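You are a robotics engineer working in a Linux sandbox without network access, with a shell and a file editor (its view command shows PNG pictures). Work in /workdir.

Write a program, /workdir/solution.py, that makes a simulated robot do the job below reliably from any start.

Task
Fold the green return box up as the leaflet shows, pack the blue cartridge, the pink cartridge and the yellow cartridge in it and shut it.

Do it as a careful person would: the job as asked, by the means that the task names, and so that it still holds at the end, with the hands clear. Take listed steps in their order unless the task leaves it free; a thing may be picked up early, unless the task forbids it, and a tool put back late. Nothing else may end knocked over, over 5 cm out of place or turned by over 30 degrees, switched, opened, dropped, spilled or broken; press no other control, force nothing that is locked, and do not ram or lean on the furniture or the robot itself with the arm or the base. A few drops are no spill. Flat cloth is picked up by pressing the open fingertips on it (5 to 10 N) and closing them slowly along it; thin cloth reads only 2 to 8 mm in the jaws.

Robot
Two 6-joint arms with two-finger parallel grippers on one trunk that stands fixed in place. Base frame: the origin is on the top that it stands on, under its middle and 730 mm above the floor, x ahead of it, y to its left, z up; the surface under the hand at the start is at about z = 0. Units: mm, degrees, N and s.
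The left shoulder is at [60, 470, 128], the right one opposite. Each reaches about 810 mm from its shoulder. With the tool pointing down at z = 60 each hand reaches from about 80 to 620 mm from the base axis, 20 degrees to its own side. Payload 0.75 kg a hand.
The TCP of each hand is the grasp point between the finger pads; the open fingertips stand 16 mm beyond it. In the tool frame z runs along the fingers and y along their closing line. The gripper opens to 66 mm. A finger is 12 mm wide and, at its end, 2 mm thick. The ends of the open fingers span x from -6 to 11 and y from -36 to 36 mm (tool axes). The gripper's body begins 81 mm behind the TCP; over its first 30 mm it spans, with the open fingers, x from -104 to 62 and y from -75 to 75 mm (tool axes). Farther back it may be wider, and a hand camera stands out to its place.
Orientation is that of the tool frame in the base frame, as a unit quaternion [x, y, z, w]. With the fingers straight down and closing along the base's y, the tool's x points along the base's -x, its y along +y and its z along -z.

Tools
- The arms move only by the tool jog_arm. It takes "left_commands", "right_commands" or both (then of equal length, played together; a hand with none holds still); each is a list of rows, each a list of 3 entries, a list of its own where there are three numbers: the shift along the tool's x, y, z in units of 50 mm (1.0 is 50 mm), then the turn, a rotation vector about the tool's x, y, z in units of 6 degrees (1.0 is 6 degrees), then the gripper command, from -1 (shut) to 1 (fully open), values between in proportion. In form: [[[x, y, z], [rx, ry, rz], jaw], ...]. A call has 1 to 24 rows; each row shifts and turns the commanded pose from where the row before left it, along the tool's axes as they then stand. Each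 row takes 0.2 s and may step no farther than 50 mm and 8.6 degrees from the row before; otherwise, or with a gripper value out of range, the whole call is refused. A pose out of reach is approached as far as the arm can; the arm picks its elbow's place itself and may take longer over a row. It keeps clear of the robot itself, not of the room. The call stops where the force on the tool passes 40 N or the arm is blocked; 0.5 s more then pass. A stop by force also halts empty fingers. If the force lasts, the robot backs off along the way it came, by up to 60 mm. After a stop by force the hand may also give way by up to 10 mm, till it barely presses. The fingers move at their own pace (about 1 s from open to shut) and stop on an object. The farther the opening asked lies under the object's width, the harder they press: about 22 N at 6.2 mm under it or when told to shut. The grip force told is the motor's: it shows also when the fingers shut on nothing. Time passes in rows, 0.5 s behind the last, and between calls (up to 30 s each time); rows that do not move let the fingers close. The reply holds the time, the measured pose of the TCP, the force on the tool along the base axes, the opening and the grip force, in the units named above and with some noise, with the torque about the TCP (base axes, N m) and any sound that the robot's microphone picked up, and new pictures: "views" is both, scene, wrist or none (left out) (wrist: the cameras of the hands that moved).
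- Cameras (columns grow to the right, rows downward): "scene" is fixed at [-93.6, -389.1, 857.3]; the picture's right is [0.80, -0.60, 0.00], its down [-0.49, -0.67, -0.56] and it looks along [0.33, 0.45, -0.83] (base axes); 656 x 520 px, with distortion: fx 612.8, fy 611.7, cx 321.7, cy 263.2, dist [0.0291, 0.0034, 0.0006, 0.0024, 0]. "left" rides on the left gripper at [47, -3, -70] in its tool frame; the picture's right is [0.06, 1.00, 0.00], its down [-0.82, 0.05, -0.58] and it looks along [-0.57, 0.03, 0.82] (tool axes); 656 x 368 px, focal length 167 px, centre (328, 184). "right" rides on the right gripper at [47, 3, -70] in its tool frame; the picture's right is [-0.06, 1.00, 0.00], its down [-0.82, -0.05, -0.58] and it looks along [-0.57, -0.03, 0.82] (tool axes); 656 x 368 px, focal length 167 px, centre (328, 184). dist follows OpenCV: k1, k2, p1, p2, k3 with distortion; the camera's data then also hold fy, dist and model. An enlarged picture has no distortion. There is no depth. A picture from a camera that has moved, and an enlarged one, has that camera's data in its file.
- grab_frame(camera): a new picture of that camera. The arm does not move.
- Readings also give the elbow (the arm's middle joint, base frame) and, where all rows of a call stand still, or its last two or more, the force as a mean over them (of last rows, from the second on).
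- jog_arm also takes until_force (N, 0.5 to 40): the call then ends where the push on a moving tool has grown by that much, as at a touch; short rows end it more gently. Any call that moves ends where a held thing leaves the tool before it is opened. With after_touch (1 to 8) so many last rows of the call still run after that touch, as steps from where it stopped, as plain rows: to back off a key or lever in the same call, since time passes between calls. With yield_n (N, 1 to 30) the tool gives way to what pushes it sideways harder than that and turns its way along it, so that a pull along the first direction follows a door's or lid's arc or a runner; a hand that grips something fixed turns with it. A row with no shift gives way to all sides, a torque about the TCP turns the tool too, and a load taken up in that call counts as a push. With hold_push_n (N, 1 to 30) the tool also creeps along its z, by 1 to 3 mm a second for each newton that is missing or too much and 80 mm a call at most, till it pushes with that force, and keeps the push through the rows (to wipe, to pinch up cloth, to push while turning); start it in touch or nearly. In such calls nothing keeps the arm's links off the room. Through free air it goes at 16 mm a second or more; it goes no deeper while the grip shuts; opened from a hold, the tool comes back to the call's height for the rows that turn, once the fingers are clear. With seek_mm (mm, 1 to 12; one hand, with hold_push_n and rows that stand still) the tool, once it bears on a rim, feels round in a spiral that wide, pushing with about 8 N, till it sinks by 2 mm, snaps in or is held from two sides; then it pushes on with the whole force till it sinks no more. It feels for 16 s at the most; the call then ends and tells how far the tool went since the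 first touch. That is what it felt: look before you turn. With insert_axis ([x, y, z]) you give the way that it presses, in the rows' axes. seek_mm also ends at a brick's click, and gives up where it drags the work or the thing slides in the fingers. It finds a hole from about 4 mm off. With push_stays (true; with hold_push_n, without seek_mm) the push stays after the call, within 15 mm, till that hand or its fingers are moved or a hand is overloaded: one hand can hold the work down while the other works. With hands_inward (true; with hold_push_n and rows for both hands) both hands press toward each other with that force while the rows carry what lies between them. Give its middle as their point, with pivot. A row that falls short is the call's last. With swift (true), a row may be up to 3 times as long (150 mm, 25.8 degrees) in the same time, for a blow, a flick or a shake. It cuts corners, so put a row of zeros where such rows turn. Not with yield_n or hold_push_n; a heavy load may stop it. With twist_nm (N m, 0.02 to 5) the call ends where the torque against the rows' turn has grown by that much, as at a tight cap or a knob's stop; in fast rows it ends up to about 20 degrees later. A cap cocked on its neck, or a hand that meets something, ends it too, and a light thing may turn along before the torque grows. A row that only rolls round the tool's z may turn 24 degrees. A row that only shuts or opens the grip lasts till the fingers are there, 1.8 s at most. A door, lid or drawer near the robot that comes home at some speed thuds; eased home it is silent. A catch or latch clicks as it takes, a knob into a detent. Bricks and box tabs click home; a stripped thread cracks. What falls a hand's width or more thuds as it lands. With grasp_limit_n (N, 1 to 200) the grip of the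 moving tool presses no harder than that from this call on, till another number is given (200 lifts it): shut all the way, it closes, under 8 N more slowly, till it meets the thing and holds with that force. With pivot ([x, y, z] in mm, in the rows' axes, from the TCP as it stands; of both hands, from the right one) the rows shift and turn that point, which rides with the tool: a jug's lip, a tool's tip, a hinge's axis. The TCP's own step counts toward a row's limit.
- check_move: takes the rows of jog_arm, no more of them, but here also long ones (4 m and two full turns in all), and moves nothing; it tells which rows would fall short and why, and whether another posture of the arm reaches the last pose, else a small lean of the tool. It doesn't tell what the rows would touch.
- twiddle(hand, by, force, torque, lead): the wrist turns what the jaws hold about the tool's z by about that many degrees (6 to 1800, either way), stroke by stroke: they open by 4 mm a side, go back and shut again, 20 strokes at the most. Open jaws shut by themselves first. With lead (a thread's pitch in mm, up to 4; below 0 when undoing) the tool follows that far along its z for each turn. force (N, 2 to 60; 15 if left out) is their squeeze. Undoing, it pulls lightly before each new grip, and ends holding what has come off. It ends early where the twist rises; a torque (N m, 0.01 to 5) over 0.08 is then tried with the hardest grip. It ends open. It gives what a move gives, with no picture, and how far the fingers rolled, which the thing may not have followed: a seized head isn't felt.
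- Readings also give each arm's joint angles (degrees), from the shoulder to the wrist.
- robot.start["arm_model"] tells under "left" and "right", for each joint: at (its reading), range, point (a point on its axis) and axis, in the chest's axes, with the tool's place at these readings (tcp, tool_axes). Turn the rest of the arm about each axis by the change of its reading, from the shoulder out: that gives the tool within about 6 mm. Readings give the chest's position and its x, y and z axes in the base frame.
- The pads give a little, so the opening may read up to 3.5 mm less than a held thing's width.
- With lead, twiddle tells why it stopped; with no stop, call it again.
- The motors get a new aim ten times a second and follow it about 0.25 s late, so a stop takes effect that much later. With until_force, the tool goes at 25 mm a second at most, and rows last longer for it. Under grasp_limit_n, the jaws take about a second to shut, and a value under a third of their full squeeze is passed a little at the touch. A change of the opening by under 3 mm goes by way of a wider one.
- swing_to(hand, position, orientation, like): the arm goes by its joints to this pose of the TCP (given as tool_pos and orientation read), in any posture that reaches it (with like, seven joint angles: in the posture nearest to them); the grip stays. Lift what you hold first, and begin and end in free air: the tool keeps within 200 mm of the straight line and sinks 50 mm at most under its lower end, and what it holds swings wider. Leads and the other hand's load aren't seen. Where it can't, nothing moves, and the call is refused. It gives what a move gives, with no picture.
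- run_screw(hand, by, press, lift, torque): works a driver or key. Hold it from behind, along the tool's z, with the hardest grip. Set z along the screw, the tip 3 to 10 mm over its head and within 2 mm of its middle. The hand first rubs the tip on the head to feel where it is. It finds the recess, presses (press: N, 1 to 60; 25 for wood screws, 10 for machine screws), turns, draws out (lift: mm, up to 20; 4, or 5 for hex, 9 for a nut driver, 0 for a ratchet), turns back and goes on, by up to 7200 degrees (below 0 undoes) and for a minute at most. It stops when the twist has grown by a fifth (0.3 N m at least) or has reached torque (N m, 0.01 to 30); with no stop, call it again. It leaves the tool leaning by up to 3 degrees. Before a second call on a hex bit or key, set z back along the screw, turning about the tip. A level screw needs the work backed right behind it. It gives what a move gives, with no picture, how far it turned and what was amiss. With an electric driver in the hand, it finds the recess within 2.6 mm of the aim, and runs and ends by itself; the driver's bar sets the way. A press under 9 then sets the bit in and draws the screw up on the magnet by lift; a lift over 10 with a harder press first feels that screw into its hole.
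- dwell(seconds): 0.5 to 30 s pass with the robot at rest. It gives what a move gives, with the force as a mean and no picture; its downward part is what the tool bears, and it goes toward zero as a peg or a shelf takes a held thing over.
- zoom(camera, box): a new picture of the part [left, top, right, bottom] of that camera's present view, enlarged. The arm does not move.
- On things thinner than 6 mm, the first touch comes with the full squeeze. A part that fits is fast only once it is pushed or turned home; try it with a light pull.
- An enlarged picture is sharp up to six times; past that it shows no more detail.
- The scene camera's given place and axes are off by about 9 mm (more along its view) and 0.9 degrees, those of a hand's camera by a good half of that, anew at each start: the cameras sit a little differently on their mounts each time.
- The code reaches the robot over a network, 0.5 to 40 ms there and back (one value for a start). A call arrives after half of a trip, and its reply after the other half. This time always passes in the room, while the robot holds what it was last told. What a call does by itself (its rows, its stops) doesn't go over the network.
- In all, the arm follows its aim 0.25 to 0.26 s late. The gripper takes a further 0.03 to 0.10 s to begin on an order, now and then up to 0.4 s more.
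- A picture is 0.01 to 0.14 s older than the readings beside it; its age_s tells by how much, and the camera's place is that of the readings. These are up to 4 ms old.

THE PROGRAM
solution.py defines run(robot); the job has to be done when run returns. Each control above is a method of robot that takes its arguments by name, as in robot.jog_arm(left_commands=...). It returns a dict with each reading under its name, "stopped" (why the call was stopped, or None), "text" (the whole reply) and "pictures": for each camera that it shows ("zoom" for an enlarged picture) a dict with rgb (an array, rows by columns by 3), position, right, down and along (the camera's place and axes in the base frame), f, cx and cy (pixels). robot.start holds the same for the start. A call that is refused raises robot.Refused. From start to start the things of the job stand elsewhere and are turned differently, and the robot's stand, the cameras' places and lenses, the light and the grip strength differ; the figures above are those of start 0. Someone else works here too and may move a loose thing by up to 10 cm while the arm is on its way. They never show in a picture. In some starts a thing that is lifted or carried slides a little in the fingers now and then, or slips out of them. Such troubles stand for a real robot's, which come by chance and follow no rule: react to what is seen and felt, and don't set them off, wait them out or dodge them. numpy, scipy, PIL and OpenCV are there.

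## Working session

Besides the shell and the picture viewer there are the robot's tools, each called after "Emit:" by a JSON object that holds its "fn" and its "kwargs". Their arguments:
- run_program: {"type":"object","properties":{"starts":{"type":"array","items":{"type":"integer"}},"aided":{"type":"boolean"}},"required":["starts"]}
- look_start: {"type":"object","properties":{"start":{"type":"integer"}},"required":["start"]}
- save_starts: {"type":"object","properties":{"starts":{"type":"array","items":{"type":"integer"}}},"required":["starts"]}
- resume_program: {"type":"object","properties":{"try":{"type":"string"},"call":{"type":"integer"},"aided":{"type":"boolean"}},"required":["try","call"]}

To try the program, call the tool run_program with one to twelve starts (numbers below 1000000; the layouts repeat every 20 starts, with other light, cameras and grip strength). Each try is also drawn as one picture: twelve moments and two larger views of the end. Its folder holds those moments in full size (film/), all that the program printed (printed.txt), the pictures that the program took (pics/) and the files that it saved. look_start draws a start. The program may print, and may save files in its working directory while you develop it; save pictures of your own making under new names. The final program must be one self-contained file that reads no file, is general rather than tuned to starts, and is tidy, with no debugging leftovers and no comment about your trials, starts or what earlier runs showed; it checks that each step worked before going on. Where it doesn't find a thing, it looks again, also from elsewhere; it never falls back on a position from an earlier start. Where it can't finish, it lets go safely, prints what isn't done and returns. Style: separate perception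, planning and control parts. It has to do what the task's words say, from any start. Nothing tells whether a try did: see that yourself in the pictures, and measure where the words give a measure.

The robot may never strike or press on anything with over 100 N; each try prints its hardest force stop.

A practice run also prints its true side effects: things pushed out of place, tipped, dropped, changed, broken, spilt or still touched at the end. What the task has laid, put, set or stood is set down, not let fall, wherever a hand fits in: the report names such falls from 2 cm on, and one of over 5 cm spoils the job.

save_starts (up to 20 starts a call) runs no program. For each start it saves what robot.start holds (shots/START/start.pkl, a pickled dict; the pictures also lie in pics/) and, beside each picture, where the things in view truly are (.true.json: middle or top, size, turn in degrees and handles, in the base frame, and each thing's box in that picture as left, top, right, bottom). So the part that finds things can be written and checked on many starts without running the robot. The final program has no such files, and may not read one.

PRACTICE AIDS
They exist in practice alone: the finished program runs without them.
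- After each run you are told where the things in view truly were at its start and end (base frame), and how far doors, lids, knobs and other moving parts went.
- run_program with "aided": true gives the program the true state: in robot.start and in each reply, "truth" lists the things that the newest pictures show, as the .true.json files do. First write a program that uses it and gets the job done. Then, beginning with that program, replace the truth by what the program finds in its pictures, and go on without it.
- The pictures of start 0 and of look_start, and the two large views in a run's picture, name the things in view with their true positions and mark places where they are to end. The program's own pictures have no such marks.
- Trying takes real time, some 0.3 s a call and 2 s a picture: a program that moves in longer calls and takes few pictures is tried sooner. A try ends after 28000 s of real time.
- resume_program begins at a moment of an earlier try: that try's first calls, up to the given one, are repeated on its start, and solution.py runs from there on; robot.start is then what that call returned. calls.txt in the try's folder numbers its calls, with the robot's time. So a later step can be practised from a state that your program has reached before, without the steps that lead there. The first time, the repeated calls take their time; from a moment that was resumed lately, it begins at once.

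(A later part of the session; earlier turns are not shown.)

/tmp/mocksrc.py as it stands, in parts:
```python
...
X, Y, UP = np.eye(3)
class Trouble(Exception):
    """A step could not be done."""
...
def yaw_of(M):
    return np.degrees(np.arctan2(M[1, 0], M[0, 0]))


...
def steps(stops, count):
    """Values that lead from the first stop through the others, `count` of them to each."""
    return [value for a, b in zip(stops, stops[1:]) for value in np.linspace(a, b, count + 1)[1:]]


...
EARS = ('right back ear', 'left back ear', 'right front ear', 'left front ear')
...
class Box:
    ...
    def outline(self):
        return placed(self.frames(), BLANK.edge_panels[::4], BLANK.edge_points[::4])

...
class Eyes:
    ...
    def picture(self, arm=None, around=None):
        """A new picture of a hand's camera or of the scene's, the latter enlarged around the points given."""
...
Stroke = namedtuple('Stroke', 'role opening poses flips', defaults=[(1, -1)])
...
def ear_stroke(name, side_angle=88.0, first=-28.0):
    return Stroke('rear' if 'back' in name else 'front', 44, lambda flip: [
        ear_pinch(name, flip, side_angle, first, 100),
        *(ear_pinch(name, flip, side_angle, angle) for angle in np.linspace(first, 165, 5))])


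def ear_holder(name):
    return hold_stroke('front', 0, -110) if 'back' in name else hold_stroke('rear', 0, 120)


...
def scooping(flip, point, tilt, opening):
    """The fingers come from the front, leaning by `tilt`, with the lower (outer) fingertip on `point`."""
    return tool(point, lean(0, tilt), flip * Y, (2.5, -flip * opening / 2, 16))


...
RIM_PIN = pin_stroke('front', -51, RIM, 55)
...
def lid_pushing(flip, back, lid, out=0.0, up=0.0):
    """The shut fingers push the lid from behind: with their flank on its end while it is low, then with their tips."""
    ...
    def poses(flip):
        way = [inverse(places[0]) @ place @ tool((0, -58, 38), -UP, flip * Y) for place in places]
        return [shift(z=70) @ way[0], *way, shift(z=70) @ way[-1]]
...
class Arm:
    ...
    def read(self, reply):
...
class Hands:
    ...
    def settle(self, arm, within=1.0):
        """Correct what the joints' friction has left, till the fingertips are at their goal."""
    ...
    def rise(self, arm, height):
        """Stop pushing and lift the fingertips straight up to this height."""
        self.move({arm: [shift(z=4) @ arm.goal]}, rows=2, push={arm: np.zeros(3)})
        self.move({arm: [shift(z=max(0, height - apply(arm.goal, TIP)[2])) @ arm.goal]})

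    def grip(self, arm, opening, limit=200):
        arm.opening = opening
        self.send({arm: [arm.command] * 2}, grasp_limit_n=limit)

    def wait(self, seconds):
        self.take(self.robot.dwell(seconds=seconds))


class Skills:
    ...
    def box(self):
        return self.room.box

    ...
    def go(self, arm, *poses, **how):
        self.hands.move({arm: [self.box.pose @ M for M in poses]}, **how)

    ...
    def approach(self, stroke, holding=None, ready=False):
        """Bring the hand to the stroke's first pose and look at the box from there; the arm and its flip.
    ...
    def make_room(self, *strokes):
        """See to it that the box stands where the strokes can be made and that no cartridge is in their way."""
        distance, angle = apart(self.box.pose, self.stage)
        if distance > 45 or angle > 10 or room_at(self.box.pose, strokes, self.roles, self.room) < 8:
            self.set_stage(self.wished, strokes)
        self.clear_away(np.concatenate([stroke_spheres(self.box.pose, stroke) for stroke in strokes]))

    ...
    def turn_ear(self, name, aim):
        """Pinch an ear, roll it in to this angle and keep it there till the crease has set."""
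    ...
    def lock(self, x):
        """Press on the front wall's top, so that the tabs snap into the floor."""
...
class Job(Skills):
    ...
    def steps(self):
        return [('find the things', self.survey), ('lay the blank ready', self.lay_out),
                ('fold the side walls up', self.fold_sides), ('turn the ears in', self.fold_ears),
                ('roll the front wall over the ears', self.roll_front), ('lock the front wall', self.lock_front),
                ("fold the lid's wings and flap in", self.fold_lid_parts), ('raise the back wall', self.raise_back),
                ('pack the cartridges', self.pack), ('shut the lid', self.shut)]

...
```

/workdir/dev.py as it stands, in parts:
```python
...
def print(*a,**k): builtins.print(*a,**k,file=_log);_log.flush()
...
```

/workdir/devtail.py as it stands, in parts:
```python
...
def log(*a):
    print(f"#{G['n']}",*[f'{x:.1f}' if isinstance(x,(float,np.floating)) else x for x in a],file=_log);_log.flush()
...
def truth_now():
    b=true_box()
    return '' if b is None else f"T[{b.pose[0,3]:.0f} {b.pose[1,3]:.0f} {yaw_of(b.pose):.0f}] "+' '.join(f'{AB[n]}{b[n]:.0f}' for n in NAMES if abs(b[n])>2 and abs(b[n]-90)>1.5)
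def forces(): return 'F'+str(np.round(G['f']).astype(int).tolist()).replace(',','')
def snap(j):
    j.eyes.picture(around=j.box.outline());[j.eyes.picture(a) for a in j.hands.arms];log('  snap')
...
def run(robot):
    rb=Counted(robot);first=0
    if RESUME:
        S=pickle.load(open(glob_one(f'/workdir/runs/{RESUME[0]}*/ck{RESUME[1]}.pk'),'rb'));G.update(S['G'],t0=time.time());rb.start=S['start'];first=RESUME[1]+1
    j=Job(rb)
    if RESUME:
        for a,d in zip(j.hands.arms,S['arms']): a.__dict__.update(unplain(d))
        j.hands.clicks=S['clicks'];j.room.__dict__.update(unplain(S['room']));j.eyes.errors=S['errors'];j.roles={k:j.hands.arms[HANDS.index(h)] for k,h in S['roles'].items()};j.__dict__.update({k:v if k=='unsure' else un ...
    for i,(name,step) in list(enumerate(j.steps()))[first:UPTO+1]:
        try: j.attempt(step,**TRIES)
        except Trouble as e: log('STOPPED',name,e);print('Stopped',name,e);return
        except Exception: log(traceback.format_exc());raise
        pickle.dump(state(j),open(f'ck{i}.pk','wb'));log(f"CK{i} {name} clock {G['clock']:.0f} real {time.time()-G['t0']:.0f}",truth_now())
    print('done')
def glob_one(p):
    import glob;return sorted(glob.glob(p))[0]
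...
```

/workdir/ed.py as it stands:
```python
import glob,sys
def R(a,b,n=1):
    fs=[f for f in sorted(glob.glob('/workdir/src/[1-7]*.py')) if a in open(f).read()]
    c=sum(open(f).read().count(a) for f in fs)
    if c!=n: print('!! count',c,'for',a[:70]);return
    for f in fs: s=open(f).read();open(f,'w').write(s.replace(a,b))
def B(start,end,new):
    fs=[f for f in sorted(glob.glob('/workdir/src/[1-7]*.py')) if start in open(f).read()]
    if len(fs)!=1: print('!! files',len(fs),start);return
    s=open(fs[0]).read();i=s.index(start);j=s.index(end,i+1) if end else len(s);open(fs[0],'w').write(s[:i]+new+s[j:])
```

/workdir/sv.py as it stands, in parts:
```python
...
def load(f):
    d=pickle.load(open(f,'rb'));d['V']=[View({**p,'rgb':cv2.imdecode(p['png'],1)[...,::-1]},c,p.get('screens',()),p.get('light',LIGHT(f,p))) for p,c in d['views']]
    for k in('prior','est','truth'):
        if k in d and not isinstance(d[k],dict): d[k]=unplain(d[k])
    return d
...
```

```bash
cd /workdir && cat > e3.py <<'E'
exec(open('/workdir/ed.py').read())
R("np.array(shortfalls, float) > 3.5)","np.array(shortfalls, float).reshape(-1, 2) > (3.5, 6))")
R('''        stroke = ear_stroke(name, min(self.box[side], 88), self.box[name])
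        holding = RIM_PIN if self.box['front'] > 80 else ear_holder(name)
''','''        stroke, holding = ear_stroke(name, min(self.box[side], 88), self.box[name]), ear_holder(name)
''')
R('''            self.hands.wait(10)
            self.go(arm, *map(pinch''','''            self.hands.wait(7)
            self.go(arm, *map(pinch''')
R('(170, 98, 91)','(166, 97, 88)')
R('''            for name in EARS[:2]:
                self.turn_ear(name, 176)
''','')
R("self.box['back'] + self.box['lid'] > 172","self.box['back'] + self.box['lid'] > 162")
R('''LOCK = Stroke(''','''SQUEEZE = Stroke('front', 28, lambda flip: [scooping(flip, (0, -71, z), 0, 28) for z in (110, 10)])
LOCK = Stroke(''')
B('''        trim = arm.trim
        self.hands.settle(arm)
        arm.opening = 0
        self.go(arm, scooping(flip, (0, -63, 10), 0, 14), rows=4)''','''    def lock(self''','''        self.squeeze(arm, flip)
        self.unsure = {}

    def squeeze(self, arm, flip):
        """Squeeze the inner wall against the front wall, and draw it down till its tabs stand in their slots."""
        trim = arm.trim
        self.hands.settle(arm)
        arm.opening = 0
        self.go(arm, scooping(flip, (0, -63, 10), 0, 14), rows=4)
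        self.hands.grip(arm, 0)
        log('squeezed', arm.width, arm.miss, truth_now())  # DEV
        for opening in (30, 42, 42, 50):
            if arm.width < 13:
                break
            self.hands.wait(8)
            log(' waited', arm.width, arm.miss, truth_now())  # DEV
            self.go(arm, *(scooping(flip, (0, -63, 10), tilt, 20) for tilt in (-10, 8, -10, 0)), angle=3)
            log(' rocked', arm.width, arm.miss, truth_now())  # DEV
            if arm.width > 13:
                self.hands.grip(arm, opening)
                self.hands.wait(3)
                log(' opened', arm.width, arm.miss, truth_now())  # DEV
                self.hands.grip(arm, 0)
                log(' again', arm.width, arm.miss, truth_now())  # DEV
        arm.trim, thickness = trim, arm.width
        if thickness < 13:
            self.go(arm, scooping(flip, (0, -63, 8), 0, 8), rows=4, push={arm: -12 * UP})
            log(' drawn', arm.width, arm.miss, truth_now())  # DEV
            self.hands.grip(arm, 14)
            log(' loosed', arm.width, arm.miss, truth_now())  # DEV
            self.go(arm, scooping(flip, (0, -65, 14), 0, 14), rows=3, push={arm: np.zeros(3)})
        self.hands.grip(arm, 28 if thickness < 13 else 60)
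        self.hands.rise(arm, 110)
        if thickness > 13:
            raise Trouble('the inner wall has not gone down')

''')
R('''        self.make_room(LOCK)
        for x in (0, 45, -45):
            if self.hands.clicks < 2:
                self.lock(x)
''','''        self.make_room(LOCK, SQUEEZE)
        for x in (0, 45, -45):
            if self.hands.clicks < 2:
                self.lock(x)
            if not self.hands.clicks:
                arm, flip = self.approach(SQUEEZE)
                self.go(arm, SQUEEZE.poses(flip)[1], step=10, free=True)
                self.squeeze(arm, flip)
''')
R('''        self.go(arm, *(lid_pushing(flip, *stop) for stop in [now, *steps([now, *stops, (90, lid)], 5)]), step=8)
''','''        for k, stop in enumerate([now, *steps([now, *stops, (90, lid)], 5)]):
            self.go(arm, lid_pushing(flip, *stop), step=8)
            if k % 2 == 0: self.eyes.picture(around=self.box.outline()); self.eyes.picture(holder); log(' push', np.array(stop), arm.miss, holder.miss, forces(), truth_now())  # DEV
''')
R("        log('lifted',","        snap(self)  # DEV\n        log('lifted',")
E
python e3.py; python - <<'E'
s=open('/workdir/devtail.py').read()
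s=s.replace('''{yaw_of(b.pose):.0f}] "+''','''{yaw_of(b.pose):.0f}{' TILT%d'%G['truth']['green return box']['tilt'] if G['truth']['green return box']['tilt'] else ''}] "+''')
s=s.replace('''        S=pickle.load(open(glob_one(f'/workdir/runs/{RESUME[0]}*/ck{RESUME[1]}.pk'),'rb'));G.update(S['G'],t0=time.time());rb.start=S['start'];first=RESUME[1]+1
''','''        S,R_=min(((pickle.load(open(glob_one(f'/workdir/runs/{r[0]}/ck{r[1]}.pk'),'rb')),r) for r in (RESUME if isinstance(RESUME,list) else [RESUME])),key=lambda o:abs(o[0]['G']['clock']-robot.start['clock']))
        G.update(S['G'],t0=time.time());rb.start=S['start'];first=R_[1]+1
        if len(R_)>2: globals()['UPTO']=R_[2]
''')
open('/workdir/devtail.py','w').write(s)
E
./build "RESUME=[('072_start16',6,7),('072_start2',3,5),('072_start20',3,5)];TRIES=dict(tries=1)"; python - <<'E'
import sys;sys.argv=['x'];exec(open('/workdir/sv.py').read().split("if __name__")[0])
for f in sorted(glob.glob('runs/072_start30/look*.pk')):
    n=int(f[-7:-3])
    if 684<n<1010:
        d=pickle.load(open(f,'rb'));p=d['truth'][1];q=d['prior'][1];print(n,'%.0f %.0f %.0f/%.0f %.0f %.0f'%(*p[:2,3],yaw_of(p),*q[:2,3],yaw_of(q)),end=' | ')
S=pickle.load(open('runs/072_start30/ck6.pk','rb'));print(S['job']['stage'][:2,3],yaw_of(S['job']['stage']))
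E
```

```text
688 193 86 9/197 83 8 | 707 137 66 -19/196 82 8 | 710 137 66 -19/141 63 -19 | 723 136 55 -28/130 65 -12 | 727 136 55 -28/140 53 -28 | 743 135 64 -23/130 65 -12 | 747 135 64 -23/138 61 -23 | 762 135 66 -21/130 65 -12 | 766 135 66 -21/141 64 -22 | 781 137 59 -25/130 65 -12 | 785 137 59 -25/142 56 -25 | 802 137 61 -23/130 65 -12 | 810 137 61 -23/141 59 -23 | 813 137 61 -23/141 59 -23 | 830 138 58 -25/130 65 -12 | 834 138 58 -25/141 55 -25 | 850 135 67 -19/130 65 -12 | 854 135 67 -19/139 65 -20 | 868 137 63 -22/130 65 -12 | 872 137 63 -22/141 61 -22 | 888 139 58 -24/130 65 -12 | 892 139 58 -24/143 55 -25 | 905 138 60 -23/130 65 -12 | 913 138 60 -23/142 58 -23 | 916 138 60 -23/142 58 -23 | 932 137 63 -22/130 65 -12 | 936 137 63 -22/141 60 -22 | 949 136 63 -22/130 65 -12 | 953 136 63 -22/140 61 -23 | 970 136 64 -22/130 65 -12 | 974 136 64 -22/140 61 -22 | 988 136 62 -23/130 65 -12 | 992 136 62 -23/140 59 -23 | 1007 136 65 -20/130 65 -12 | [175. -25.] 12.019688441175873
```

Emit:
{"fn": "resume_program", "kwargs": {"try": "072_start16", "call": 696, "aided": true}}

```text
start 16: the program ran to its end; ended at 1223 s after 98 calls; force stops 0; side effects: none; picture: runs/073_start16/film.png
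truly, at the start (base frame, mm): green return box middle [142.0, 131.0, 2.0], turned -10.0 degrees; blue cartridge middle [61.0, -136.0, 8.0], turned -29.0 degrees; green return box inside top [142.0, 133.0, 3.0], turned -10.0 degrees; pink cartridge middle [370.0, 148.0, 8.0], turned 23.0 degrees; yellow cartridge middle [383.0, -41.0, 8.0], turned 111.0 degrees; green return box right front ear middle [236.0, 26.0, 2.0], turned to -0.0 degrees (shut 90.0, open 0.0); green return box right back ear middle [266.0, 198.0, 2.0], turned to 0.0 degrees (shut 90.0, open 0.0); green return box right lid wing middle [270.0, 291.0, 2.0], turned to 0.0 degrees (shut 90.0, open 0.0); green return box right side middle [251.0, 112.0, 2.0], turned to -0.0 degrees (shut 90.0, open 0.0); green return box inner wall middle [115.0, -21.0, 2.0], turned to -0.0 degrees (shut 90.0, open 0.0); green return box wall top middle [121.0, 10.0, 2.0], turned to -0.0 degrees (shut 90.0, open 0.0); green return box back wall middle [158.0, 221.0, 2.0], turned to -0.0 degrees (shut 90.0, open 0.0); green return box front wall middle [126.0, 42.0, 2.0], turned to -0.0 degrees (shut 90.0, open 0.0); leaflet middle [555.0, 201.0, 133.0], turned -91.0 degrees; green return box lid middle [173.0, 305.0, 2.0], turned to -0.0 degrees (shut 90.0, open 0.0); green return box lid flap middle [187.0, 384.0, 2.0], turned to -0.0 degrees (shut 90.0, open 0.0)
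truly, at the end (base frame, mm): green return box middle [234.0, -59.0, 2.0], turned -1.0 degrees; blue cartridge middle [61.0, -136.0, 8.0], turned -29.0 degrees; green return box inside top [234.0, -57.0, 3.0], turned -1.0 degrees; pink cartridge middle [390.0, 350.0, 8.0], turned -89.0 degrees; yellow cartridge middle [427.0, -108.0, 8.0], turned 0.0 degrees; green return box lid flap middle [238.0, 122.0, 139.0], turned to 66.0 degrees (shut 90.0, open 0.0); green return box wall top middle [233.0, -118.0, 59.0], turned to 94.0 degrees (shut 90.0, open 0.0); green return box front wall middle [233.0, -121.0, 31.0], turned to 89.5 degrees (shut 90.0, open 0.0); green return box inner wall middle [233.0, -114.0, 30.0], turned to 85.3 degrees (shut 90.0, open 0.0); green return box lid middle [237.0, 88.0, 78.0], turned to 1.0 degrees (shut 90.0, open 0.0); green return box left front ear middle [181.0, -116.0, 31.0], turned to 89.6 degrees (shut 90.0, open 0.0); green return box left lid wing middle [161.0, 77.0, 95.0], turned to 92.6 degrees (shut 90.0, open 0.0); green return box right lid wing middle [313.0, 74.0, 95.0], turned to 94.1 degrees (shut 90.0, open 0.0); green return box right side middle [316.0, -61.0, 31.0], turned to 89.8 degrees (shut 90.0, open 0.0); green return box left side middle [153.0, -57.0, 31.0], turned to 89.8 degrees (shut 90.0, open 0.0); green return box right back ear middle [288.0, -3.0, 31.0], turned to 91.4 degrees (shut 90.0, open 0.0)
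truly, parts that move: green return box right front ear turns from 90 (shut) to 0 (open) degrees: -0 at the start, -42.4 to 143.6 on the way, 89.6 at the end; green return box right back ear turns from 90 (shut) to 0 (open) degrees: 0 at the start, -42.3 to 161.7 on the way, 91.4 at the end; green return box right lid wing turns from 90 (shut) to 0 (open) degrees: 0 at the start, 0 to 159.4 on the way, 94.1 at the end; green return box right side turns from 90 (shut) to 0 (open) degrees: -0 at the start, -0 to 150.6 on the way, 89.8 at the end; green return box inner wall turns from 90 (shut) to 0 (open) degrees: -0 at the start, -0 to 109.3 on the way, 85.3 at the end; green return box wall top turns from 90 (shut) to 0 (open) degrees: -0 at the start, -0.9 to 98.1 on the way, 94 at the end; green return box back wall turns from 90 (shut) to 0 (open) degrees: -0 at the start, -0.5 to 17.7 on the way, 17.5 at the end; green return box front wall turns from 90 (shut) to 0 (open) degrees: -0 at the start, -0.4 to 90.6 on the way, 89.5 at the end
done
```

Emit:
{"fn": "resume_program", "kwargs": {"try": "072_start2", "call": 488, "aided": true}}

```text
start 2: the program ran to its end; ended at 959 s after 92 calls; force stops 0; side effects: none; picture: runs/074_start2/film.png
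truly, at the start (base frame, mm): green return box middle [208.0, 85.0, 2.0], turned 50.0 degrees; blue cartridge middle [220.0, -245.0, 8.0], turned 104.0 degrees; green return box inside top [206.0, 86.0, 3.0], turned 50.0 degrees; pink cartridge middle [341.0, -148.0, 8.0], turned 17.0 degrees; yellow cartridge middle [535.0, -198.0, 8.0], turned -174.0 degrees; green return box right front ear middle [346.0, 114.0, 2.0], turned to -0.0 degrees (shut 90.0, open 0.0); green return box front wall middle [277.0, 27.0, 2.0], turned to -0.0 degrees (shut 90.0, open 0.0); green return box wall top middle [302.0, 6.0, 2.0], turned to -0.0 degrees (shut 90.0, open 0.0); green return box right side middle [279.0, 170.0, 2.0], turned to -0.0 degrees (shut 90.0, open 0.0); green return box inner wall middle [326.0, -14.0, 2.0], turned to -0.0 degrees (shut 90.0, open 0.0); leaflet middle [602.0, 117.0, 133.0], turned -89.0 degrees; green return box right back ear middle [211.0, 226.0, 2.0], turned to 0.0 degrees (shut 90.0, open 0.0); green return box left front ear middle [204.0, -56.0, 2.0], turned to -0.0 degrees (shut 90.0, open 0.0); green return box back wall middle [138.0, 144.0, 2.0], turned to -0.0 degrees (shut 90.0, open 0.0); green return box left side middle [137.0, 0.0, 2.0], turned to -0.0 degrees (shut 90.0, open 0.0); green return box left back ear middle [69.0, 57.0, 2.0], turned to 0.0 degrees (shut 90.0, open 0.0)
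truly, at the end (base frame, mm): green return box middle [233.0, 56.0, 2.0], turned 8.0 degrees; blue cartridge middle [220.0, -245.0, 8.0], turned 104.0 degrees; green return box inside top [232.0, 58.0, 3.0], turned 8.0 degrees; pink cartridge middle [422.0, -143.0, 8.0], turned 2.0 degrees; yellow cartridge middle [535.0, -198.0, 8.0], turned -174.0 degrees; green return box wall top middle [240.0, -2.0, 60.0], turned to 79.9 degrees (shut 90.0, open 0.0); green return box inner wall middle [240.0, 2.0, 32.0], turned to 99.3 degrees (shut 90.0, open 0.0); green return box front wall middle [241.0, -5.0, 31.0], turned to 89.6 degrees (shut 90.0, open 0.0); green return box right back ear middle [276.0, 119.0, 31.0], turned to 92.8 degrees (shut 90.0, open 0.0); green return box back wall middle [220.0, 146.0, 2.0], turned to -0.1 degrees (shut 90.0, open 0.0); green return box right front ear middle [292.0, 5.0, 31.0], turned to 89.6 degrees (shut 90.0, open 0.0); green return box left back ear middle [173.0, 105.0, 31.0], turned to 93.1 degrees (shut 90.0, open 0.0); green return box left front ear middle [189.0, -9.0, 31.0], turned to 89.6 degrees (shut 90.0, open 0.0); green return box lid middle [209.0, 231.0, 2.0], turned to 0.0 degrees (shut 90.0, open 0.0); green return box right side middle [313.0, 67.0, 31.0], turned to 90.0 degrees (shut 90.0, open 0.0); green return box left side middle [152.0, 45.0, 31.0], turned to 89.9 degrees (shut 90.0, open 0.0)
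truly, parts that move: green return box right front ear turns from 90 (shut) to 0 (open) degrees: -0 at the start, -77.8 to 146.9 on the way, 89.6 at the end; green return box front wall turns from 90 (shut) to 0 (open) degrees: -0 at the start, -0.5 to 90.4 on the way, 89.6 at the end; green return box wall top turns from 90 (shut) to 0 (open) degrees: -0 at the start, -0.6 to 96.3 on the way, 79.9 at the end; green return box right side turns from 90 (shut) to 0 (open) degrees: -0 at the start, -0 to 160.9 on the way, 90 at the end; green return box inner wall turns from 90 (shut) to 0 (open) degrees: -0 at the start, -0 to 109.5 on the way, 99.3 at the end; green return box right back ear turns from 90 (shut) to 0 (open) degrees: 0 at the start, -77.8 to 162 on the way, 92.8 at the end; green return box left front ear turns from 90 (shut) to 0 (open) degrees: -0 at the start, -39.1 to 146.5 on the way, 89.6 at the end; green return box back wall turns from 90 (shut) to 0 (open) degrees: -0 at the start, -1.5 to 1.1 on the way, -0.1 at the end
done
```

Emit:
{"fn": "resume_program", "kwargs": {"try": "072_start20", "call": 406, "aided": true}}

```text
start 20: the program ran to its end; ended at 848 s after 106 calls; force stops 0; side effects: none; picture: runs/075_start20/film.png
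truly, at the start (base frame, mm): green return box middle [179.0, 153.0, 2.0], turned 6.0 degrees; blue cartridge middle [410.0, -207.0, 8.0], turned 98.0 degrees; green return box inside top [178.0, 155.0, 3.0], turned 6.0 degrees; pink cartridge middle [358.0, -98.0, 8.0], turned -127.0 degrees; yellow cartridge middle [194.0, -164.0, 8.0], turned 111.0 degrees; green return box right front ear middle [298.0, 78.0, 2.0], turned to -0.0 degrees (shut 90.0, open 0.0); green return box right side middle [289.0, 165.0, 2.0], turned to -0.0 degrees (shut 90.0, open 0.0); leaflet middle [550.0, 201.0, 133.0], turned -88.0 degrees; green return box right back ear middle [280.0, 252.0, 2.0], turned to 0.0 degrees (shut 90.0, open 0.0); green return box front wall middle [188.0, 63.0, 2.0], turned to -0.0 degrees (shut 90.0, open 0.0); green return box wall top middle [191.0, 31.0, 2.0], turned to -0.0 degrees (shut 90.0, open 0.0); green return box inner wall middle [195.0, -1.0, 2.0], turned to -0.0 degrees (shut 90.0, open 0.0); green return box back wall middle [169.0, 244.0, 2.0], turned to -0.0 degrees (shut 90.0, open 0.0); green return box right lid wing middle [257.0, 342.0, 2.0], turned to 0.0 degrees (shut 90.0, open 0.0); green return box left front ear middle [78.0, 55.0, 2.0], turned to -0.0 degrees (shut 90.0, open 0.0); green return box left side middle [69.0, 142.0, 2.0], turned to -0.0 degrees (shut 90.0, open 0.0)
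truly, at the end (base frame, mm): green return box middle [241.0, 41.0, 2.0], turned -6.0 degrees; blue cartridge middle [410.0, -207.0, 8.0], turned 98.0 degrees; green return box inside top [241.0, 43.0, 3.0], turned -6.0 degrees; pink cartridge middle [413.0, -101.0, 8.0], turned -89.0 degrees; yellow cartridge middle [417.0, -311.0, 8.0], turned 1.0 degrees; green return box wall top middle [235.0, -17.0, 60.0], turned to 89.9 degrees (shut 90.0, open 0.0); green return box inner wall middle [235.0, -14.0, 31.0], turned to 89.4 degrees (shut 90.0, open 0.0); green return box front wall middle [235.0, -21.0, 31.0], turned to 89.5 degrees (shut 90.0, open 0.0); green return box left front ear middle [183.0, -12.0, 31.0], turned to 89.6 degrees (shut 90.0, open 0.0); green return box right back ear middle [299.0, 93.0, 30.0], turned to 91.2 degrees (shut 90.0, open 0.0); green return box back wall middle [251.0, 131.0, 2.0], turned to -0.0 degrees (shut 90.0, open 0.0); green return box left back ear middle [195.0, 103.0, 31.0], turned to 92.3 degrees (shut 90.0, open 0.0); green return box lid middle [260.0, 216.0, 2.0], turned to 0.0 degrees (shut 90.0, open 0.0); green return box left side middle [160.0, 49.0, 31.0], turned to 90.0 degrees (shut 90.0, open 0.0); green return box right side middle [322.0, 32.0, 31.0], turned to 90.2 degrees (shut 90.0, open 0.0); green return box right lid wing middle [357.0, 209.0, 2.0], turned to 0.2 degrees (shut 90.0, open 0.0)
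truly, parts that move: green return box right front ear turns from 90 (shut) to 0 (open) degrees: -0 at the start, -64 to 149 on the way, 89.6 at the end; green return box right side turns from 90 (shut) to 0 (open) degrees: -0 at the start, -0 to 156.7 on the way, 90.2 at the end; green return box right back ear turns from 90 (shut) to 0 (open) degrees: 0 at the start, -64 to 160.2 on the way, 91.2 at the end; green return box front wall turns from 90 (shut) to 0 (open) degrees: -0 at the start, -0.2 to 90.5 on the way, 89.5 at the end; green return box wall top turns from 90 (shut) to 0 (open) degrees: -0 at the start, -0.2 to 96.8 on the way, 89.9 at the end; green return box inner wall turns from 90 (shut) to 0 (open) degrees: -0 at the start, -0 to 109.9 on the way, 89.4 at the end; green return box back wall turns from 90 (shut) to 0 (open) degrees: -0 at the start, -0.7 to 0.9 on the way, -0 at the end; green return box right lid wing turns from 90 (shut) to 0 (open) degrees: 0 at the start, 0 to 0.2 on the way, 0.2 at the end
done
```

```bash
cd /workdir; f(){ sed 's/WT9. IW8. //; s/[RL][LB][WE][0-9]* *//g'; }; cat runs/073_start16/log.txt | f | cut -c1-170; for d in 074_start2 075_start20; do echo; grep -a -A30 cupped runs/$d/log.txt | f | cut -c1-130; done
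```

```text
#700   look2 614/206 d[-7.9 1.3 -0.3] 
#705   look3 740/299 d[-8.3 1.4 -0.3] 
#719   snap
#719 lifted 2.4 [-1.  -2.6 -0.6] T[232 -55 -1 TILT2] L12 LF55 
#726   look3 764/329 d[-8.5 0.2 -0.4] BW18/18 L2/-0 LF59/60
#732   look3 823/261 d[-7.8 1.3 -0.4] 
#737   look3 837/264 d[-7.7 1.4 -0.3] 
#747  push [17.7  1.6] [ -6.9 -13.6   6.7] [0.3 1.8 0.3] F[[-4 27 7] [-4 -10 19]] T[234 -60 -1] BW18 L-7 LF66 
#751  push [20.6  1.8] [-6.8 -5.3  0.2] [0.2 1.8 0.3] F[[2 10 -2] [-2 -7 18]] T[234 -60 -1] BW18 L-33 LF66 
#755  push [23.5  1.9] [-6.3 -5.  -0.2] [0.2 1.8 0.3] F[[0 9 -2] [-3 -6 18]] T[234 -60 -1] BW18 L-33 LF66 
#759  push [28.   3.2] [-6.2 -4.9 -1. ] [0.2 1.8 0.3] F[[1 10 0] [-2 -7 17]] T[234 -60 -1] BW18 L-33 LF66 
#763  push [34.   5.6] [-2.5 -1.2 -0.4] [0.2 1.8 0.3] F[[2 2 -4] [-1 -4 17]] T[234 -60 -1] BW18 L-5 LF66 
#767  push [40.  8.] [-1.4 -1.4 -0.3] [0.2 1.7 0.3] F[[1 1 -4] [-2 -5 16]] T[234 -60 -1] BW18 LF66 
#771  push [48.  10.8] [-1.2 -0.4  0.5] [0.2 1.7 0.3] F[[-2 6 -2] [-2 -5 15]] T[234 -60 -1] BW18 L12 LF66 
#775  push [56.  13.6] [-2.  -0.6  0.9] [0.1 1.6 0.3] F[[-2 6 0] [-2 -4 15]] T[234 -60 -1] BW18 L13 LF66 
#779  push [66. 14.] [-2.1 -0.2  1.1] [0.  1.5 0.4] F[[-2 7 -1] [-2 -4 14]] T[234 -60 -1] BW18 L13 LF66 
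#783  push [78. 12.] [-1.9 -0.6  0.1] [0.  1.5 0.4] F[[-2 7 1] [-1 -4 16]] T[234 -60 -1] BW18 L13 LF66 
#787  push [90. 10.] [-2.3 -0.6  0.2] [0.  1.4 0.4] F[[-2 7 -1] [-2 -4 15]] T[234 -60 -1] BW18 L13 LF66 
#787 pushed [-2.3 -0.6  0.2] T[234 -60 -1] BW18 L13 LF66 
#792   look3 691/238 d[-7.5 1.9 -0.1] BW43/18 L-0/1 LF67/66
#794 CK7 raise the back wall clock 1223 real 180 T[234 -59 -1] BW18 LF66 

#563 cupped 25.0 [ 0.2 -2.3 -6.3] T[233 58 8] WT95 IW61 
#564   ! stopped in row 1 (right hand): the held thing left the tool; the commanded pose is now the measured one []
#565   ! stopped in row 2 (right hand): the held thing left the tool; the commanded pose is now the measured one []
#572 squeezed 13.2 [ 2.1  3.6 -1.5] T[231 52 7] WT70 IW104 
#573  waited 8.3 [ 1.7  5.3 -1.5] T[231 52 7] WT71 IW110 
#574   ! None ['heard: click, click']
#574  rocked 8.4 [0.7 5.5 0.6] T[232 55 7] WT80 IW100 
#575  drawn 8.4 [ 0.4 -2.4 -1.4] T[232 57 8 TILT1] WT80 IW100 
#576  loosed 14.5 [0.  0.3 0. ] T[232 56 8] WT80 IW99 
#580 CK4 roll the front wall over the ears clock 959 real 193 T[233 56 8] WT80 IW99 
#580 CK5 lock the front wall clock 959 real 193 T[233 56 8] WT80 IW99 

#484 cupped 23.4 [-2.8  0.5 -0.3] T[244 41 -7] WT97 IW64 
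#491 squeezed 8.6 [0.5 1.1 2.1] T[241 42 -6] WT70 IW110 
#492  drawn 8.6 [ 0.2 -1.8  0.3] T[241 42 -6] WT71 IW109 
#493  loosed 14.4 [ 0.1 -2.   0.3] T[241 41 -6] WT77 IW102 
#497 CK4 roll the front wall over the ears clock 832 real 172 T[241 40 -6] WT77 IW102 
#501   look3 561/121 d[6.1 -0.8 -1.2] 
#507   ! None ['heard: click, click']
#510 lock [61.6 61.6] 2 T[241 40 -6] 
#512 CK5 lock the front wall clock 848 real 192 T[241 41 -6] 
```

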